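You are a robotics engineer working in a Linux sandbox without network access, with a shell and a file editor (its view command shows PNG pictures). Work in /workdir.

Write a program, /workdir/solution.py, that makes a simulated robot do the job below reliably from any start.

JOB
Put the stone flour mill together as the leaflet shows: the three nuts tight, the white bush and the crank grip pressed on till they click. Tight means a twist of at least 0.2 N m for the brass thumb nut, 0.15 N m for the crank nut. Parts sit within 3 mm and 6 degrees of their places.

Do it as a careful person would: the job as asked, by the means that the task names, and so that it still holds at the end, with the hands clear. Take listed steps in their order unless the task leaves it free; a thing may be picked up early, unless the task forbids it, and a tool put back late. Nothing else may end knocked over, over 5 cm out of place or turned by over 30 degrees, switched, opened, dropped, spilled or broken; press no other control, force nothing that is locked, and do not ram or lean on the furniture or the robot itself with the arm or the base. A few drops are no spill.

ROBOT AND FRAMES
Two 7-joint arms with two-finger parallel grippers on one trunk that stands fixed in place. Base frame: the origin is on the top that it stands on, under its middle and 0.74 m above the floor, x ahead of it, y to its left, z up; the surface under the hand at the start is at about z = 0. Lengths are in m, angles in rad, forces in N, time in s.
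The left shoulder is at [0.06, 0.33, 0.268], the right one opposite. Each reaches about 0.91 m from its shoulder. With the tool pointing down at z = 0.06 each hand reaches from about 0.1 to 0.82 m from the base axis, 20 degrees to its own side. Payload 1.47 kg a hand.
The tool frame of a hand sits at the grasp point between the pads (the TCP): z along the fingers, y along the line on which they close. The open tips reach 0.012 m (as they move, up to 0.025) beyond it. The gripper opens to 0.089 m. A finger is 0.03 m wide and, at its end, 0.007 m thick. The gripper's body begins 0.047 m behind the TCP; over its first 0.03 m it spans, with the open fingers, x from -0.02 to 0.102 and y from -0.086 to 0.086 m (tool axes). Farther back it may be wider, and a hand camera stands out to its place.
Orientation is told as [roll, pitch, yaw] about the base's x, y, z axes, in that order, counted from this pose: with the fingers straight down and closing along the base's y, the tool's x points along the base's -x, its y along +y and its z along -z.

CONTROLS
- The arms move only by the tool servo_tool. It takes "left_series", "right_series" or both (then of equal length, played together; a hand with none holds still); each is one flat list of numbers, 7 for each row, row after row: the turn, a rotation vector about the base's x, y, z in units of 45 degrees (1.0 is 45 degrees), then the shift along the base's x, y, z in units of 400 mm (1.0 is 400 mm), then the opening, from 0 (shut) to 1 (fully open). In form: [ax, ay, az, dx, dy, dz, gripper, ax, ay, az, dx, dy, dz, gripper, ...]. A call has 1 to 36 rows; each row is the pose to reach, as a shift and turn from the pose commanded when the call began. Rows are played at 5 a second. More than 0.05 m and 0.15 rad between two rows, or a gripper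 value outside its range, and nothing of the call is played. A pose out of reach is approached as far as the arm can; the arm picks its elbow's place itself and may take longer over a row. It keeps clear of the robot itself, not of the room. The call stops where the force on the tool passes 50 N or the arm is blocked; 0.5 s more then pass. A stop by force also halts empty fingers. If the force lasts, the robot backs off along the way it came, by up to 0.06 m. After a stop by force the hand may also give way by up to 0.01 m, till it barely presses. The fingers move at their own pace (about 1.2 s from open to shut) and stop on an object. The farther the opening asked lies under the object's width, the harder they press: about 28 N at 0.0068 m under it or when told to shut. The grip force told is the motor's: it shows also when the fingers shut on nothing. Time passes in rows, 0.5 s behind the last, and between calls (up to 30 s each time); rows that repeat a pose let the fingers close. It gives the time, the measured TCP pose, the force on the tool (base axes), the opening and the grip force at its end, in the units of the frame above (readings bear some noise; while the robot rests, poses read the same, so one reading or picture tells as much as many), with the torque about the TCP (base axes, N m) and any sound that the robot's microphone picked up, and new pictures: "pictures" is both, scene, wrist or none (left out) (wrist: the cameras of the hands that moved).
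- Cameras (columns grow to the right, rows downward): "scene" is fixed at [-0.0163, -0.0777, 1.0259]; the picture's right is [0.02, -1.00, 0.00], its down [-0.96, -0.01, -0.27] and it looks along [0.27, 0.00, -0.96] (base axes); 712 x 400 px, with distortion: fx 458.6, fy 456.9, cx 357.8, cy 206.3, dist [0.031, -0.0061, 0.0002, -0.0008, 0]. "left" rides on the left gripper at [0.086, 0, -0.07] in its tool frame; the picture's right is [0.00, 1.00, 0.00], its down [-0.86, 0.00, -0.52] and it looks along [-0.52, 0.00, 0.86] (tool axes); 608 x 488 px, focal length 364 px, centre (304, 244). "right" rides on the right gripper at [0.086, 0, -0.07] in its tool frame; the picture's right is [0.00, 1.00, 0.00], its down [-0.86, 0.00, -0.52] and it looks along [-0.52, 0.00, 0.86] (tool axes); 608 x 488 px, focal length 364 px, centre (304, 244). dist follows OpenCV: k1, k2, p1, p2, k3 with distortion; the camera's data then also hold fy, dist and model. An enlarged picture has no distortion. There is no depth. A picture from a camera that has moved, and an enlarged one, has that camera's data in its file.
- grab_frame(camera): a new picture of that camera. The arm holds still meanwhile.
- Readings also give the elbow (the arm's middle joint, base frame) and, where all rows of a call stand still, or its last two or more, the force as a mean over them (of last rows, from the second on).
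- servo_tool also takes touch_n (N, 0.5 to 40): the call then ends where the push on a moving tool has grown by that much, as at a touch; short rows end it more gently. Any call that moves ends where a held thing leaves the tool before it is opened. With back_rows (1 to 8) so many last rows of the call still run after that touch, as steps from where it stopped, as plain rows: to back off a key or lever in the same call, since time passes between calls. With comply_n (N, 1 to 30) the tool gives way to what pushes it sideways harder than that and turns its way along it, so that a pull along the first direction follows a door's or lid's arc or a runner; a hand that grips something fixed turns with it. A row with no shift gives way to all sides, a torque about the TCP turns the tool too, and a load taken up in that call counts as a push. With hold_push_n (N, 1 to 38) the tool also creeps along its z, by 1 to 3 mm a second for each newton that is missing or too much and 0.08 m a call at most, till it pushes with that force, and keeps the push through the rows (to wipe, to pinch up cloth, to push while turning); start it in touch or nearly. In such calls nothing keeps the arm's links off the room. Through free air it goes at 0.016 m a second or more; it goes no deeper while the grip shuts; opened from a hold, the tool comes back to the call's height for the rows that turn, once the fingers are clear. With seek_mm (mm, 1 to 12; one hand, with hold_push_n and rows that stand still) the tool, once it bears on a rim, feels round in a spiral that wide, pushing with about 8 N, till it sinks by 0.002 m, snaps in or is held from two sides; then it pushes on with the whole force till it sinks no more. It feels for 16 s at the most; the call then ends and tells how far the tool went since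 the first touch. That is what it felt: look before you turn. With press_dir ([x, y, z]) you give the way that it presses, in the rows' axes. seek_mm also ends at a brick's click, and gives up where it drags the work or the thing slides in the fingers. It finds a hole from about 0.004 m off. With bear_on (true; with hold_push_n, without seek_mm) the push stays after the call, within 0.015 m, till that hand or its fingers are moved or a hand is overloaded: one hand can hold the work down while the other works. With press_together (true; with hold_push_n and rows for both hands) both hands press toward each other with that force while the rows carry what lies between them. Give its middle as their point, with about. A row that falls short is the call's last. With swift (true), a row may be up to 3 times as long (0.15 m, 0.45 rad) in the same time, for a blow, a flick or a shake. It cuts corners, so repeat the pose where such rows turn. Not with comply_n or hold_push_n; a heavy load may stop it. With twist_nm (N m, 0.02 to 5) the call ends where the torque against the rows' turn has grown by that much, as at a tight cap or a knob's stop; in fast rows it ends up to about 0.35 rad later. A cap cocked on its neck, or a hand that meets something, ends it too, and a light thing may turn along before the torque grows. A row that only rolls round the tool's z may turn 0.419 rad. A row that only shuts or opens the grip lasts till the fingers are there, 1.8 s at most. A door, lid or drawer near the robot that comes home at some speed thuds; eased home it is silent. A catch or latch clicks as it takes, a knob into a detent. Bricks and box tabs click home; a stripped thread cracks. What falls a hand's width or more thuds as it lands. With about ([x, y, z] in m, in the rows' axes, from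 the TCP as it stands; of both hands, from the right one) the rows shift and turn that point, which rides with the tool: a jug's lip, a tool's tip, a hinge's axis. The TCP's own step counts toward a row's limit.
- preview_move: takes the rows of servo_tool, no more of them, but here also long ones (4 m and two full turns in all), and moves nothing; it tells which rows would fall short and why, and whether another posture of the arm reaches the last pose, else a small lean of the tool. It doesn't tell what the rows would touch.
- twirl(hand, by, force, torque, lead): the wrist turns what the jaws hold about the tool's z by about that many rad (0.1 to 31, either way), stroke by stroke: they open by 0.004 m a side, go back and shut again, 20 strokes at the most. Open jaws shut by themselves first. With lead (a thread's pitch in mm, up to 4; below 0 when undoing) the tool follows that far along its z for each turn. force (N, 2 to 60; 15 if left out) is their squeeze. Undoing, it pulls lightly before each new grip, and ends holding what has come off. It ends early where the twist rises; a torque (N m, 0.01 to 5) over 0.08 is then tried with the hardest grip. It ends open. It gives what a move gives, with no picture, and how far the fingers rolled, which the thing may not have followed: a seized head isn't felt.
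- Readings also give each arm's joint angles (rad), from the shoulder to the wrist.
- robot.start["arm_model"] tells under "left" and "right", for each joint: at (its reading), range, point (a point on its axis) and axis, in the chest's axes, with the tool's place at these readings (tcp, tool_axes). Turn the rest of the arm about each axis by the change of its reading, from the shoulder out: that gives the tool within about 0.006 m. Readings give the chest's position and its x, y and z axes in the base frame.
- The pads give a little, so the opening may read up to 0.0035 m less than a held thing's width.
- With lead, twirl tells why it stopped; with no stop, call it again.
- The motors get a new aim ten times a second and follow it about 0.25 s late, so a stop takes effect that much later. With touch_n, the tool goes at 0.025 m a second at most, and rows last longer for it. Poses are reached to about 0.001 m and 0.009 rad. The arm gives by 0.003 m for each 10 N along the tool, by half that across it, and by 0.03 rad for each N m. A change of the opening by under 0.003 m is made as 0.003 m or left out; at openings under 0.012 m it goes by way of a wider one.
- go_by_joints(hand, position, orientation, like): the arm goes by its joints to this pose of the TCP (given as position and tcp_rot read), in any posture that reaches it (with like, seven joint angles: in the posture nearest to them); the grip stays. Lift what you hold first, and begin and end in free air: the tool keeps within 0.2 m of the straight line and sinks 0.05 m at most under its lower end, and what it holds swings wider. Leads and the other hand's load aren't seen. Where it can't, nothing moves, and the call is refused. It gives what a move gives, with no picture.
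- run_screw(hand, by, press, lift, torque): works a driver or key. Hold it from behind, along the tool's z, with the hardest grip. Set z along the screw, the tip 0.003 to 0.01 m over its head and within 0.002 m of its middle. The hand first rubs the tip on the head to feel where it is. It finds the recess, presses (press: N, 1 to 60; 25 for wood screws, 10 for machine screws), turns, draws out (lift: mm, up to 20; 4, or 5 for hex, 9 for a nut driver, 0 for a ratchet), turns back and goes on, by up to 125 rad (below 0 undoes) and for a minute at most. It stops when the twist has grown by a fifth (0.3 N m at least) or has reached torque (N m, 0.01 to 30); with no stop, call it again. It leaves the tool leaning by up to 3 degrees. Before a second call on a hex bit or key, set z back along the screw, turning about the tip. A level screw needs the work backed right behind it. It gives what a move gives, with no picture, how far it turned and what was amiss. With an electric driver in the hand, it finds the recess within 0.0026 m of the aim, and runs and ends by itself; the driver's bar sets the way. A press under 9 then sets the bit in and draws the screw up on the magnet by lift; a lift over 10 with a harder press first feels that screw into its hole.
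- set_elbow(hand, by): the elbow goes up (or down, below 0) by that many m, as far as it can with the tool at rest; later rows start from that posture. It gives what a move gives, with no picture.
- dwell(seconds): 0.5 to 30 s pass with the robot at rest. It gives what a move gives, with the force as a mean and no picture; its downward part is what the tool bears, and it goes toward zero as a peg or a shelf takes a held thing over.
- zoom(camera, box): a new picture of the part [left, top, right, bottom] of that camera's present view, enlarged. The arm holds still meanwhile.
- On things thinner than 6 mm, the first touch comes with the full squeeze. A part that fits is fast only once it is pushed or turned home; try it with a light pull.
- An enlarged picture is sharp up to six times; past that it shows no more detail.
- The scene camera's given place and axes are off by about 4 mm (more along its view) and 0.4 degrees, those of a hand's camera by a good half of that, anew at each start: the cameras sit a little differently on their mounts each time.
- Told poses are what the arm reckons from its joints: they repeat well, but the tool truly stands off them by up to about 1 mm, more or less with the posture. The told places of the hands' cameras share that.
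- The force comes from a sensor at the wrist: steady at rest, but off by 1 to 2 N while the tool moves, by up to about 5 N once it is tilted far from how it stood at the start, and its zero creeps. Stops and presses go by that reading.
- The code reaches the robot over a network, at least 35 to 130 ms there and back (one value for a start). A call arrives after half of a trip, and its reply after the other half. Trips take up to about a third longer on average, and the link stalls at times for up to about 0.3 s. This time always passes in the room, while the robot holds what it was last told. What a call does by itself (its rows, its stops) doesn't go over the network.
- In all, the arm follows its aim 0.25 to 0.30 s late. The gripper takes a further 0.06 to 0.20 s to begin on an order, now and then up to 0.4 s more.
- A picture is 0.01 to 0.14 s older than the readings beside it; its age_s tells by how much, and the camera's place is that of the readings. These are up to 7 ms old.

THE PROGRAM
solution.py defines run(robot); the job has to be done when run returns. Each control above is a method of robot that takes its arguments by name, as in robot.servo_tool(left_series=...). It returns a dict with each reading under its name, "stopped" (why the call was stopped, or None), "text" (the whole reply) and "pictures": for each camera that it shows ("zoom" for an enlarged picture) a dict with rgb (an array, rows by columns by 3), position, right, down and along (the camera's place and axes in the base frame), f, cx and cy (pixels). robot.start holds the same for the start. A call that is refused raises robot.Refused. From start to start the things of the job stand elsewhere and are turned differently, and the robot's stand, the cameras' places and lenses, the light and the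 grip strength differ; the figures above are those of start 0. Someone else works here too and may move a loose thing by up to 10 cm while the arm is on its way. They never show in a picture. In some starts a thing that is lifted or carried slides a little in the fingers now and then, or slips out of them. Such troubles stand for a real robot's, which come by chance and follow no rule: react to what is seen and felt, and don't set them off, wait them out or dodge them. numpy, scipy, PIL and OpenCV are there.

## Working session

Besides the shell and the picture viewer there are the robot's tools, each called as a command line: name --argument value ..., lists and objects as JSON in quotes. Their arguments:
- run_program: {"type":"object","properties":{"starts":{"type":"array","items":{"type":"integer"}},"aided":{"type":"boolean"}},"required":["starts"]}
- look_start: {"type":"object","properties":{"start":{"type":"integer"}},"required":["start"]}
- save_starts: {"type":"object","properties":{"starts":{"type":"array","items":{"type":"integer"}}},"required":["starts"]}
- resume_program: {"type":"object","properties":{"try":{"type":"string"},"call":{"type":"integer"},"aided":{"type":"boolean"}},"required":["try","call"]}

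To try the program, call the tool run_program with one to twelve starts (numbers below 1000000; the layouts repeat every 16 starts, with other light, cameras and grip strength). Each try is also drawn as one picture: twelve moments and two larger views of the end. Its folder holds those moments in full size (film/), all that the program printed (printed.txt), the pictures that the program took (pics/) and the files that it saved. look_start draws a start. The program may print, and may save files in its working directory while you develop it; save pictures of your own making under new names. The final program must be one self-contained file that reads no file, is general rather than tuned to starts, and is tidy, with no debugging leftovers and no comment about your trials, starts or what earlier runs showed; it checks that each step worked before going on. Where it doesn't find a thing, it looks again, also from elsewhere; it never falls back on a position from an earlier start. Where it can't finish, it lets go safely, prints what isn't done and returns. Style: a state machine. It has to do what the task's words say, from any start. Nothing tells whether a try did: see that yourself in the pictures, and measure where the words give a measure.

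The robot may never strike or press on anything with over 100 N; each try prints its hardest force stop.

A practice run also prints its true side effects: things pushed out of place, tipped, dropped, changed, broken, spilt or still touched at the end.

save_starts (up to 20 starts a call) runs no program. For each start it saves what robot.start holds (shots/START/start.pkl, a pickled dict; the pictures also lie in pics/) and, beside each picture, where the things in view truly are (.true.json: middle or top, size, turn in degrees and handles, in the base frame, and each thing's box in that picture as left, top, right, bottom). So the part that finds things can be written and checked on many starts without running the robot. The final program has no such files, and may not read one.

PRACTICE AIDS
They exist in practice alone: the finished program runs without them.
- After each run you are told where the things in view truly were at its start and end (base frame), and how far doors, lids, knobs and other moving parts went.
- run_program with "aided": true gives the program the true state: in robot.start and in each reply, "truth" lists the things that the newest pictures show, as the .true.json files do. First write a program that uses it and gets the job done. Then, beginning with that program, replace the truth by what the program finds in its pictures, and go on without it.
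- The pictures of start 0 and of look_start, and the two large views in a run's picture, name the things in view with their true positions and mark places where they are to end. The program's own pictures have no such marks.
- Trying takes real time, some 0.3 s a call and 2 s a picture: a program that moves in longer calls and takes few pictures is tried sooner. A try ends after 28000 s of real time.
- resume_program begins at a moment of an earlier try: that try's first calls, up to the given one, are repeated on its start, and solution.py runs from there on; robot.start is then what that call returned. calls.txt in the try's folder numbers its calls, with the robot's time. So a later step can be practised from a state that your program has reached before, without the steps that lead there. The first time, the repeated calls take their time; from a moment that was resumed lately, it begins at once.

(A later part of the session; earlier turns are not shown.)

View /workdir/work/m.png

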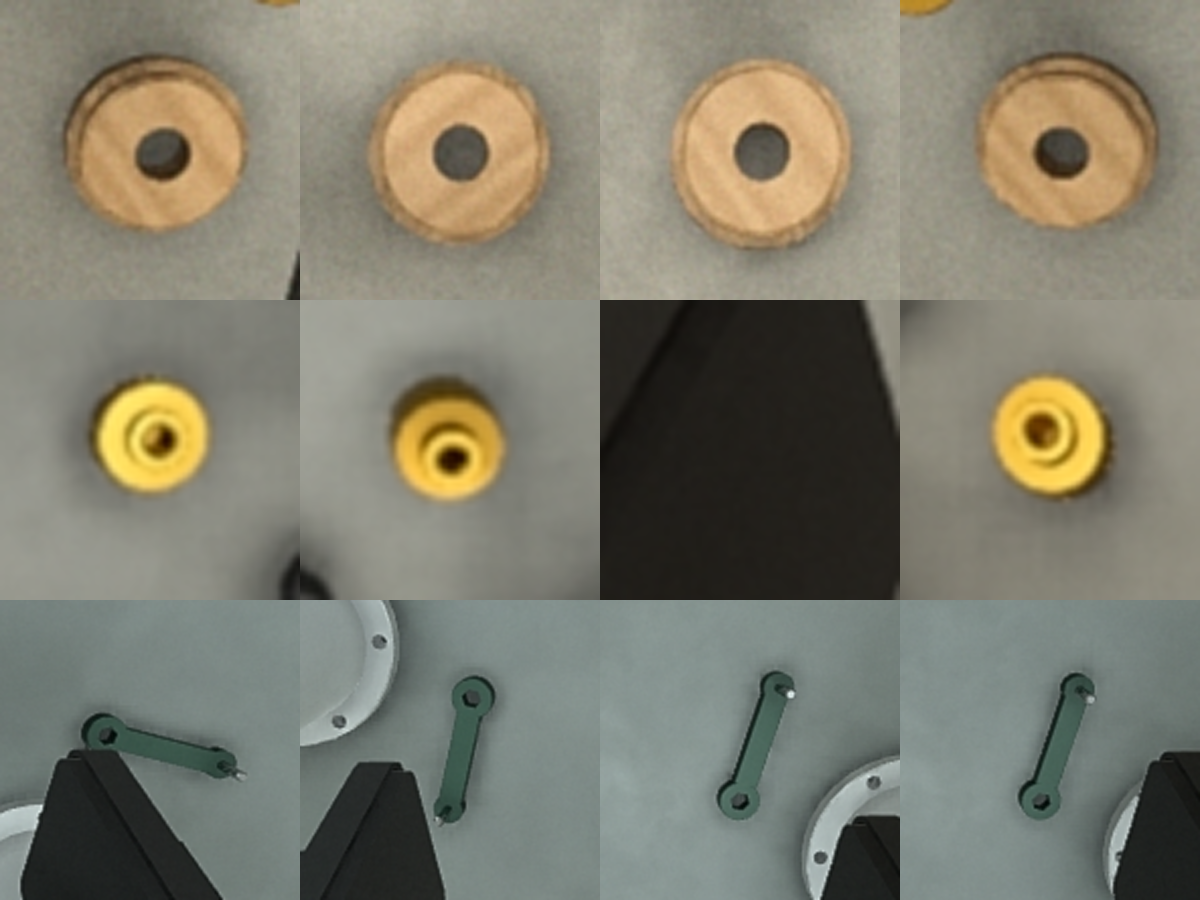

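```bash
cd /workdir/work; ls; wc -l src/*.py; cp -r src old/src8 2>/dev/null || (mkdir -p old; cp -r src old/src8); cat src/a_geometry.py src/c_parts.py
```

```text
a.txt
b.txt
build.py
bundle.py
cache
crop.py
d1.txt
d2.txt
dev.py
devlog.py
dry.py
e1.py
e2.py
e3.py
e4.py
e5.py
e6.py
e7.py
ed.py
exp10.py
exp13.py
exp14.py
exp6.py
exp9.py
explib.py
fake.py
leaf_a.png
leaf_b.png
leaf_c.png
lg
ls.py
m.png
m1.png
old
ortho.py
p1.py
run11.py
run12.py
run9.py
sm.py
src
st.py
sv.py
t1.py
t10.py
t11.py
t12.py
t13.py
t14.py
t15.py
t16.py
t2.py
t20.py
t21.py
t22.py
t23.py
t24.py
t25.py
t26.py
t3.py
t4.py
t5.py
t6.py
t7.py
t8.py
t9.py
why.py
x_base.py
   276 src/a_geometry.py
   193 src/b_vision.py
   174 src/c_parts.py
   285 src/d_arm.py
   281 src/e_room.py
   271 src/f_find.py
   331 src/g_plan.py
   576 src/h_job.py
     4 src/z_run.py
  2391 total
"""Assembles the stone flour mill as its leaflet shows.

The hand cameras survey the table, a wire model of each part is fitted to close
pictures before it is picked and again before it is fitted, and every fit is felt
and looked at before the state machine goes on to the leaflet's next step.
"""
import collections
import enum
import functools
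import itertools
import math
from dataclasses import dataclass, field

import cv2
import numpy as np
from scipy.optimize import least_squares, linear_sum_assignment
from scipy.spatial.transform import Rotation

cv2.setNumThreads(1)
MM = 0.001
TURN = 2 * math.pi
UP = np.array([0.0, 0.0, 1.0])


# ---------------------------------------------------------------- geometry

def wrap(angle, period=TURN):
    """The angle brought into one period around zero."""
    return (angle + period / 2) % period - period / 2


def turned(vector):
    return Rotation.from_rotvec(vector).as_matrix()


def turn_of(matrix):
    return Rotation.from_matrix(matrix).as_rotvec()


def about_z(angle):
    c, s = math.cos(angle), math.sin(angle)
    return np.array([[c, -s, 0.0], [s, c, 0.0], [0.0, 0.0, 1.0]])


def unit(vectors):
    return vectors / np.maximum(np.linalg.norm(vectors, axis=-1, keepdims=True), 1e-12)


def cross(a, b):
    return np.array([a[1] * b[2] - a[2] * b[1], a[2] * b[0] - a[0] * b[2], a[0] * b[1] - a[1] * b[0]])


def angle_about(axis, a, b):
    """The turn about an axis that takes one direction across it to another."""
    return math.atan2(cross(a, b) @ axis, a @ b)


def apart(a, b):
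    """The distance between two points as seen from above."""
    return math.hypot(a[0] - b[0], a[1] - b[1])


class Pose:
    """A rigid placement; `a @ b` chains two, and calling one maps points."""

    def __init__(self, p=(0.0, 0.0, 0.0), R=None):
        self.p = np.array(p, float)
        self.R = np.eye(3) if R is None else np.array(R, float)

    def __matmul__(self, other):
        return Pose(self(other.p), self.R @ other.R)

    def __call__(self, points):
        return np.asarray(points) @ self.R.T + self.p

    @property
    def inverse(self):
        return Pose(-self.R.T @ self.p, self.R.T)

    @property
    def yaw(self):
        """The heading, taken from the y axis."""
        return math.atan2(-self.R[0, 1], self.R[1, 1])

    @property
    def lean(self):
        """The angle between the z axis and straight up."""
        return math.acos(np.clip(self.R[2, 2], -1, 1))

    def shifted(self, by):
        return Pose(self.p + by, self.R)

    def raised(self, by):
        return Pose(self.p + by * UP, self.R)

    def advanced(self, by):
        return Pose(self.p + by * self.R[:, 2], self.R)

    def angle_to(self, other):
        return math.acos(min(max((np.sum(self.R * other.R) - 1) / 2, -1), 1))

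    def spun(self, angle, around=None):
        """Turned about the vertical through a point (its own origin if none is given)."""
        around = self.p if around is None else around
        return Pose(around + about_z(angle) @ (self.p - around), about_z(angle) @ self.R)


def flat(x, y, z=0.0, yaw=0.0):
    return Pose((x, y, z), about_z(yaw))


def drawn_out(pose, by):
    return pose.shifted(-by * pose.R[:, 1])


# ---------------------------------------------------------------- solids (sizes in mm)

def arc(radius, start=0.0, end=360.0, at=(0.0, 0.0), count=None):
    count = count or max(3, round(abs(end - start) / 7.5) + 1)
    angles = np.radians(np.linspace(start, end, count))
    return np.column_stack([at[0] + radius * np.cos(angles), at[1] + radius * np.sin(angles)])


def hexagon(across_flats):
    return arc(across_flats / math.sqrt(3), 30, 390, count=7)


def rectangle(x0, x1, y0, y1, corner=0.0):
    if not corner:
        return np.array([(x1, y1), (x0, y1), (x0, y0), (x1, y0)], float)
    centres = [(x1 - corner, y1 - corner), (x0 + corner, y1 - corner),
               (x0 + corner, y0 + corner), (x1 - corner, y0 + corner)]
    return np.vstack([arc(corner, 90 * i, 90 * i + 90, c, 5) for i, c in enumerate(centres)])


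def along(points, step, closed=True):
    """Evenly spaced points and directions on a polyline."""
    points = np.vstack([points, points[:1]]) if closed else np.asarray(points)
    legs = np.diff(points, axis=0)
    ends = np.concatenate([[0.0], np.cumsum(np.linalg.norm(legs, axis=1))])
    count = max(1, round(ends[-1] / step))
    marks = (np.arange(count) + 0.5) * ends[-1] / count
    leg = np.clip(np.searchsorted(ends, marks) - 1, 0, len(legs) - 1)
    ways = unit(legs[leg])
    return points[leg] + ways * (marks - ends[leg])[:, None], ways


def level(loop, z):
    return np.column_stack([loop, np.full(len(loop), z)])


class Stencil:
    """Tells which points of a plane lie well within an outline that may have holes."""
    CELL = 0.15 * MM

    def __init__(self, loops):
        self.low = loops[0].min(0) - 3 * self.CELL
        size = np.ceil((loops[0].max(0) - self.low) / self.CELL).astype(int) + 4
        image = np.zeros(size[::-1], np.uint8)
        for i, loop in enumerate(loops):
            corners = np.round(((loop - self.low) / self.CELL - 0.5) * 16).astype(np.int32)
            cv2.fillPoly(image, [corners], int(i == 0), shift=4)
        self.image = cv2.erode(image, np.ones((3, 3), np.uint8)).astype(bool)

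    def holds(self, a, b):
        rows, columns = self.image.shape
        i = np.clip((b - self.low[1]) / self.CELL, 0, rows - 1).astype(np.int32)
        j = np.clip((a - self.low[0]) / self.CELL, 0, columns - 1).astype(np.int32)
        return self.image[i, j]


class Lathe:
    """A solid of revolution: a closed profile of (radius, height), anticlockwise."""

    def __init__(self, profile, at=(0.0, 0.0)):
        self.profile = np.array(profile, float) * MM
        self.at = np.array([at[0], at[1], 0.0]) * MM
        section = self.profile.copy()
        section[section[:, 0] == 0, 0] = -MM
        self.stencil = Stencil([section])
        radius = self.profile[:, 0].max()
        self.low = self.at + (-radius, -radius, self.profile[:, 1].min())
        self.high = self.at + (radius, radius, self.profile[:, 1].max())

    def holds(self, points):
        q = points - self.at
        return self.stencil.holds(np.hypot(q[..., 0], q[..., 1]), q[..., 2])

    def edges(self, eye, step):
        eye = eye - self.at
        bearing, distance = math.atan2(eye[1], eye[0]), math.hypot(eye[0], eye[1])
        for (r0, z0), (r1, z1) in zip(self.profile, np.roll(self.profile, -1, axis=0)):
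            if r0 > 0:
                angles = np.linspace(0, TURN, max(12, round(TURN * r0 / step)), endpoint=False)
                c, s = np.cos(angles), np.sin(angles)
                yield self.at + level(np.column_stack([c, s]) * r0, z0), level(np.column_stack([-s, c]), 0.0)
            if r0 > 0 and z1 - z0 > 2 * MM:
                grazing = (r0 + (r1 - r0) / (z1 - z0) * (eye[2] - z0)) / max(distance, 1e-9)
                for side in (-1, 1) if abs(grazing) < 1 else ():
                    angle = bearing + side * math.acos(grazing)
                    c, s = math.cos(angle), math.sin(angle)
                    yield along(self.at + [(r0 * c, r0 * s, z0), (r1 * c, r1 * s, z1)], step, False)


class Prism:
    """An outline with holes, drawn out between two heights."""

    def __init__(self, loops, z0, z1):
        self.loops = [np.array(loop, float) * MM for loop in loops]
        self.stencil = Stencil(self.loops)
        self.low = np.append(self.loops[0].min(0), z0 * MM)
        self.high = np.append(self.loops[0].max(0), z1 * MM)

    def holds(self, points):
        between = (points[..., 2] > self.low[2] + 0.1 * MM) & (points[..., 2] < self.high[2] - 0.1 * MM)
        return between & self.stencil.holds(points[..., 0], points[..., 1])

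    def edges(self, eye, step):
        for loop in self.loops:
            yield along(level(loop, self.low[2]), step)
            yield along(level(loop, self.high[2]), step)
            if len(loop) <= 7:
                for x, y in loop[:6]:
                    yield along(np.array([(x, y, self.low[2]), (x, y, self.high[2])]), step, False)


class Wire:
    """A line on a surface, with no body of its own."""

    def __init__(self, points, closed=True):
        self.points, self.closed = np.array(points, float) * MM, closed
        self.low, self.high = self.points.min(0), self.points.max(0)

    def holds(self, points):
        return np.zeros(points.shape[:-1], bool)

    def edges(self, eye, step):
        yield along(self.points, step, self.closed)


class Box:
    """A plain body that hides and obstructs, but has no edges to fit."""

    def __init__(self, x0, x1, y0, y1, z0, z1):
        self.low, self.high = np.sort(np.array([(x0, y0, z0), (x1, y1, z1)], float) * MM, axis=0)

    def holds(self, points):
        return np.ones(points.shape[:-1], bool)


def block(x0, x1, y0, y1, z0, z1):
    return Prism([rectangle(x0, x1, y0, y1)], z0, z1)


def tube(inner, outer, z0, z1, bevel=0.0, at=(0.0, 0.0)):
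    """A tube or rod whose top is bevelled on the outside."""
    top = [(outer, z1 - bevel), (outer - bevel, z1)] if bevel else [(outer, z1)]
    return Lathe([(inner, z0), (outer, z0), *top, (inner, z1)], at)


def hidden(points, eye, bodies):
    """Which points are out of an eye's sight behind bodies, each a (solids, pose) pair."""
    out = np.zeros(len(points), bool)
    for solids, pose in bodies:
        local = pose.inverse(points)
        ways = unit(pose.inverse(eye) - local)
        slope = 1 / np.where(np.abs(ways) < 1e-9, 1e-9, ways)
        for solid in solids:
            a, b = (solid.low - local) * slope, (solid.high - local) * slope
            enter, leave = np.maximum(np.minimum(a, b).max(1), 0.3 * MM), np.maximum(a, b).min(1)
            i = np.flatnonzero((leave > enter) & ~out)
            if len(i):
                share = np.linspace(0, 1, 40) ** 1.4
                depth = enter[i, None] + (leave - enter)[i, None] * share
                out[i] = solid.holds(local[i, None] + depth[..., None] * ways[i, None]).any(1)
    return out


# ---------------------------------------------------------------- the kit (sizes in mm)

SIXTH = TURN / 6
THREAD = 1 * MM
ALL_ROUND = tuple(range(0, 360, 15))


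class Hold:
    """Where the jaws can take an upright part: its width there, the place of their tips, their headings."""

    def __init__(self, width, tips, at=(0, 0), headings=ALL_ROUND):
        self.width, self.spot, self.headings = width * MM, np.array([*at, tips]) * MM, np.radians(headings)
        self.opening = self.width + min(16 * MM, 2 * self.width + 8 * MM)


class Kind:
    """A sort of part: its shape upright on its foot, its colour against the table's (lightness, red and blue on a
    log scale, and how much they vary), its holds (the first is the one for fitting it), and the turn after
    which it looks the same (none if it is round)."""

    def __init__(self, name, solids, colour, holds, period=0.0):
        self.name, self.solids, self.holds, self.period = name, solids, holds, period
        self.colour, gloss = np.array(colour[:3]), colour[3]
        self.shades = np.array([0.2 * gloss, *(0.025 + 0.1 * gloss * np.abs(self.colour[1:]))])
        self.low = np.min([solid.low for solid in solids], axis=0)
        self.high = np.max([solid.high for solid in solids], axis=0)
        self.middle, self.height = (self.low + self.high) / 2, self.high[2]
        self.corners = np.array(list(itertools.product(*zip(self.low, self.high))))


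def ring(outer, height, bevel, inner, lead_in):
    return Lathe([(inner, 0), (outer, 0), (outer, height - bevel), (outer - bevel, height),
                  (inner + lead_in, height), (inner, height - lead_in)])


def knob(radius, height):
    return Lathe([(0, 0), (7, 0), (7, 5), (radius, 5), (radius, height - 0.9), (radius - 0.9, height), (0, height)])


def base_solids():
    return [Prism([rectangle(-72, 72, -45, 45, 8)], 0, 46), Prism([rectangle(-71, 71, -44, 44, 7)], 46, 47),
            tube(0, 26.1, 47, 51, 1.2), tube(0, 3.9, 51, 81.5, 1.2),
            *(tube(0, 2.95, 47, 119.3, 1.0, (x, 0)) for x in (-54, 54)),
            Wire([(-29.8, -45.02, 7.7), (29.8, -45.02, 7.7), (29.8, -45.02, 39), (-29.8, -45.02, 39)])]


def drawer_solids():
    """The origin lies where the front plate meets the box."""
    return [Prism([rectangle(-28.6, 28.6, 0, 77.6), rectangle(-25.1, 25.1, 0.01, 73.8)], 0, 27.3),
            block(-25.1, 25.1, 0, 73.8, 0, 3.2), block(-33.6, 33.6, -5.8, 0, 0, 32.6),
            Prism([rectangle(-5.9, 5.9, -27.5, -5.8, 2)], 6, 25.3)]


def runner_solids():
    return [Lathe([(10.5, 0), (23.7, 0), (23.7, 19), (22.7, 20), (10.5, 20)]),
            Prism([arc(10.45), hexagon(12.3)], 10, 20), tube(4.2, 10.45, 0, 10),
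            *(Wire(level(arc(2.9, at=at), 20)) for at in arc(14.4, 0, 300, count=6))]


def bridge_solids():
    half = np.vstack([[(38, -10.9), (65.2, -12.5), (65.2, 12.5), (38, 10.9)], arc(29.8, 21.5, 158.5, count=24)])
    return [Prism([np.vstack([half, -half]), arc(16.5), arc(3.8, at=(54, 0)), arc(3.8, at=(-54, 0))], 0, 7.5)]


def crank_solids():
    outline = np.vstack([arc(11.9, 34.3, 325.7, count=40), arc(9, -132, 132, (72, 0), 34)])
    return [Prism([outline, hexagon(10.5)], 0, 7.7), tube(0, 3, 7.7, 25.3, 0.9, (72, 0))]


def shaft_solids():
    return [Prism([hexagon(11.5)], 1, 10), tube(0, 7, 10, 93.1), Prism([hexagon(10)], 93.1, 99.2),
            Prism([hexagon(8.4)], 100.5, 100.7), tube(0, 3, 100.7, 114.7, 1.0)]


def hopper_solids():
    return [Lathe([(12.5, 0), (15.5, 0), (15.5, 5), (18, 5), (29.6, 36), (29.6, 56), (27.6, 56), (26.6, 55),
                   (26.6, 36), (12.5, 5)])]


def plug(bore, stem, step, flange, height):
    return Lathe([(bore, 0), (stem, 0), (stem, step), (flange, step), (flange, height - 0.85),
                  (flange - 0.85, height), (bore, height)])


def grip_solids():
    return [Lathe([(3.2, 0), (8.9, 0), (10.85, 1.9), (10.85, 19.2), (12.3, 28), (10.8, 35), (6.1, 37.5), (0, 37.5),
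                   (0, 20), (3.2, 20)])]


ACROSS, LENGTHWISE, SLANTING = (0, 180), (90, 270), (-35, 35, 145, 215)
PIN = (72, 0)
GREEN, WOOD, BLACK, STEEL = (-0.4, -0.1, 0.01, 1), (-0.05, 0.19, -0.2, 1.3), (-0.7, 0, 0.01, 1.3), (-0.1, 0, 0, 1.6)
BASE = Kind("base", base_solids(), GREEN, [Hold(7.8, 65)], TURN)
CORK = Kind("cork pad", [ring(23.7, 8, 0.5, 4.25, 1)], (-0.24, 0.31, -0.32, 1), [Hold(47.2, 1.5)])
DRAWER = Kind("drawer", drawer_solids(), WOOD,
              [Hold(57.8, 6, (0, 22), LENGTHWISE), Hold(3.9, 10, (0, 75.7), ACROSS),
               *(Hold(3.7, 10, (x, 26), LENGTHWISE) for x in (-26.9, 26.9))], TURN)
DRAWER_KNOB = Hold(12, 7, (0, -24), LENGTHWISE)
SPRING = Kind("spring", [tube(4.9, 6.6, 1.3, 14.8)], STEEL, [Hold(14, 3)])
BED = Kind("bed stone", [ring(23.7, 16, 0.9, 7.9, 1)], (-0.35, 0.01, 0, 1), [Hold(48, 3)])
RUNNER = Kind("runner stone", runner_solids(), (0.12, 0.11, -0.14, 1), [Hold(48, 4)], SIXTH)
PILLAR = Kind("pillar", [ring(8.75, 53, 0.5, 3.5, 0.7)], BLACK, [Hold(18, 30)])
CASING = Kind("casing", [ring(29.7, 53, 0.7, 26.7, 0.7)], (-0.35, 0, 0, 1.3), [Hold(59.6, 30)])
BRIDGE = Kind("bridge", bridge_solids(), GREEN, [Hold(59, 1.3, headings=ACROSS), Hold(59, 1.3, headings=SLANTING)],
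              TURN / 2)
NUT = Kind("brass nut", [knob(12.35, 17)], (-0.1, 0.38, -0.55, 3), [Hold(25.4, 6)])
HOPPER = Kind("hopper", hopper_solids(), (-1.0, 0.52, -0.44, 2), [Hold(59.8, 37)])
SHAFT = Kind("shaft", shaft_solids(), STEEL, [Hold(14, 80)], SIXTH)
LID = Kind("lid", [Lathe([(9.4, 0), (26, 0), (26, 6), (29.7, 6), (29.7, 13.1), (28.9, 13.9), (10.3, 13.9),
                          (9.4, 13)])], WOOD, [Hold(59, 7)])
BUSH = Kind("bush", [plug(7.3, 9, 7.5, 13.25, 15.9)], (0.32, 0.02, -0.01, 1), [Hold(26.8, 9)])
CRANK = Kind("crank", crank_solids(), GREEN, [Hold(13.8, 1.3, (29, 0), ACROSS), Hold(24, 1.3, headings=SLANTING)], TURN)
WASHER = Kind("washer", [ring(10.7, 4.8, 0.4, 3.45, 0.6)], (0.2, 0.01, 0.01, 2), [Hold(21.6, 0.9)])
CRANK_NUT = Kind("crank nut", [knob(13.3, 17.2)], BLACK, [Hold(27.2, 6)])
GRIP = Kind("crank grip", grip_solids(), WOOD, [Hold(24.6, 20)])
HOLDER = Kind("shaft in its holder", [Prism([rectangle(-24, 24, -24, 24, 2), rectangle(-8, 8, -8, 8)], 0, 31.5),
                                      tube(0, 7, 31.5, 98), tube(0, 3, 98, 119.7)], WOOD, [], TURN / 4)


class State(enum.Enum):
    SURVEY = "look over the table and find the parts"
    CHOOSE = "work out what is to be done next"
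    LOCATE = "look at a part from close by"
    SEARCH = "give up the place where a part was thought to be"
    GRASP = "pick it up"
    SET_DOWN = "put it on a free spot of the table"
    DRAG = "drag the base toward a place where it can be worked on"
    ALIGN = "bring it over the mill and measure both"
    INSERT = "lower it to its seat"
    SLIDE = "start the drawer into its opening"
    CHECK = "let go and see that it sits"
    SHUT = "shut the drawer"
    TIGHTEN = "turn a nut tight"
    PRESS = "press the bush home"
    SQUEEZE = "squeeze the grip home"
    FINISH = "set the crank as the leaflet shows it"
    RECOVER = "get clear after trouble"
    LEAVE = "take the hands away and report"


class Step:
    """One part's fitting. Its seat lies in the frame of the part it ends on (the height in that of the base);
    it meets the part it slips over at the entry height, is set with so much push (N),
    and may stand proud of its seat until it is made fast."""

    def __init__(self, kind, at, entry, onto=BASE, over=None, push=12.0, fasten=None, proud=0.0, twist=0.0):
        self.kind, self.at, self.entry, self.proud = kind, np.array(at) * MM, entry * MM, proud * MM
        self.onto, self.over, self.push, self.fasten, self.twist = onto, over or onto, push, fasten, twist
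        self.period = SIXTH if kind is CRANK else kind.period


LEAFLET = [
    Step(CORK, (0, 0, 51), 81.5),
    Step(DRAWER, (0, -45, 9.2), 9.2, push=9, fasten=State.SHUT, proud=44),
    Step(SPRING, (0, 0, 59), 81.5),
    Step(BED, (0, 0, 59), 78),
    Step(RUNNER, (0, 0, 75.5), 81.5),
    Step(PILLAR, (54, 0, 47), 119),
    Step(PILLAR, (-54, 0, 47), 119),
    Step(CASING, (0, 0, 47), 95.5),
    Step(BRIDGE, (0, 0, 100), 119),
    Step(NUT, (54, 0, 107.5), 119, fasten=State.TIGHTEN, proud=6.5, twist=0.2),
    Step(NUT, (-54, 0, 107.5), 119, fasten=State.TIGHTEN, proud=6.5, twist=0.2),
    Step(HOPPER, (0, 0, 102.3), 107.5, BRIDGE),
    Step(SHAFT, (0, 0, 83.4), 95.5, RUNNER),
    Step(LID, (0, 0, 152.3), 158.3, HOPPER),
    Step(BUSH, (0, 0, 158.3), 176.5, LID, SHAFT, fasten=State.PRESS, proud=1.2),
    Step(CRANK, (0, 0, 176.3), 183, SHAFT, push=5),
    Step(WASHER, (0, 0, 184.2), 198, LID, push=7),
    Step(CRANK_NUT, (0, 0, 188.6), 198, LID, fasten=State.TIGHTEN, proud=5.8, twist=0.15),
    Step(GRIP, (*PIN, 184.2), 201.6, CRANK, push=2.5, fasten=State.SQUEEZE, proud=1.5),
]
```

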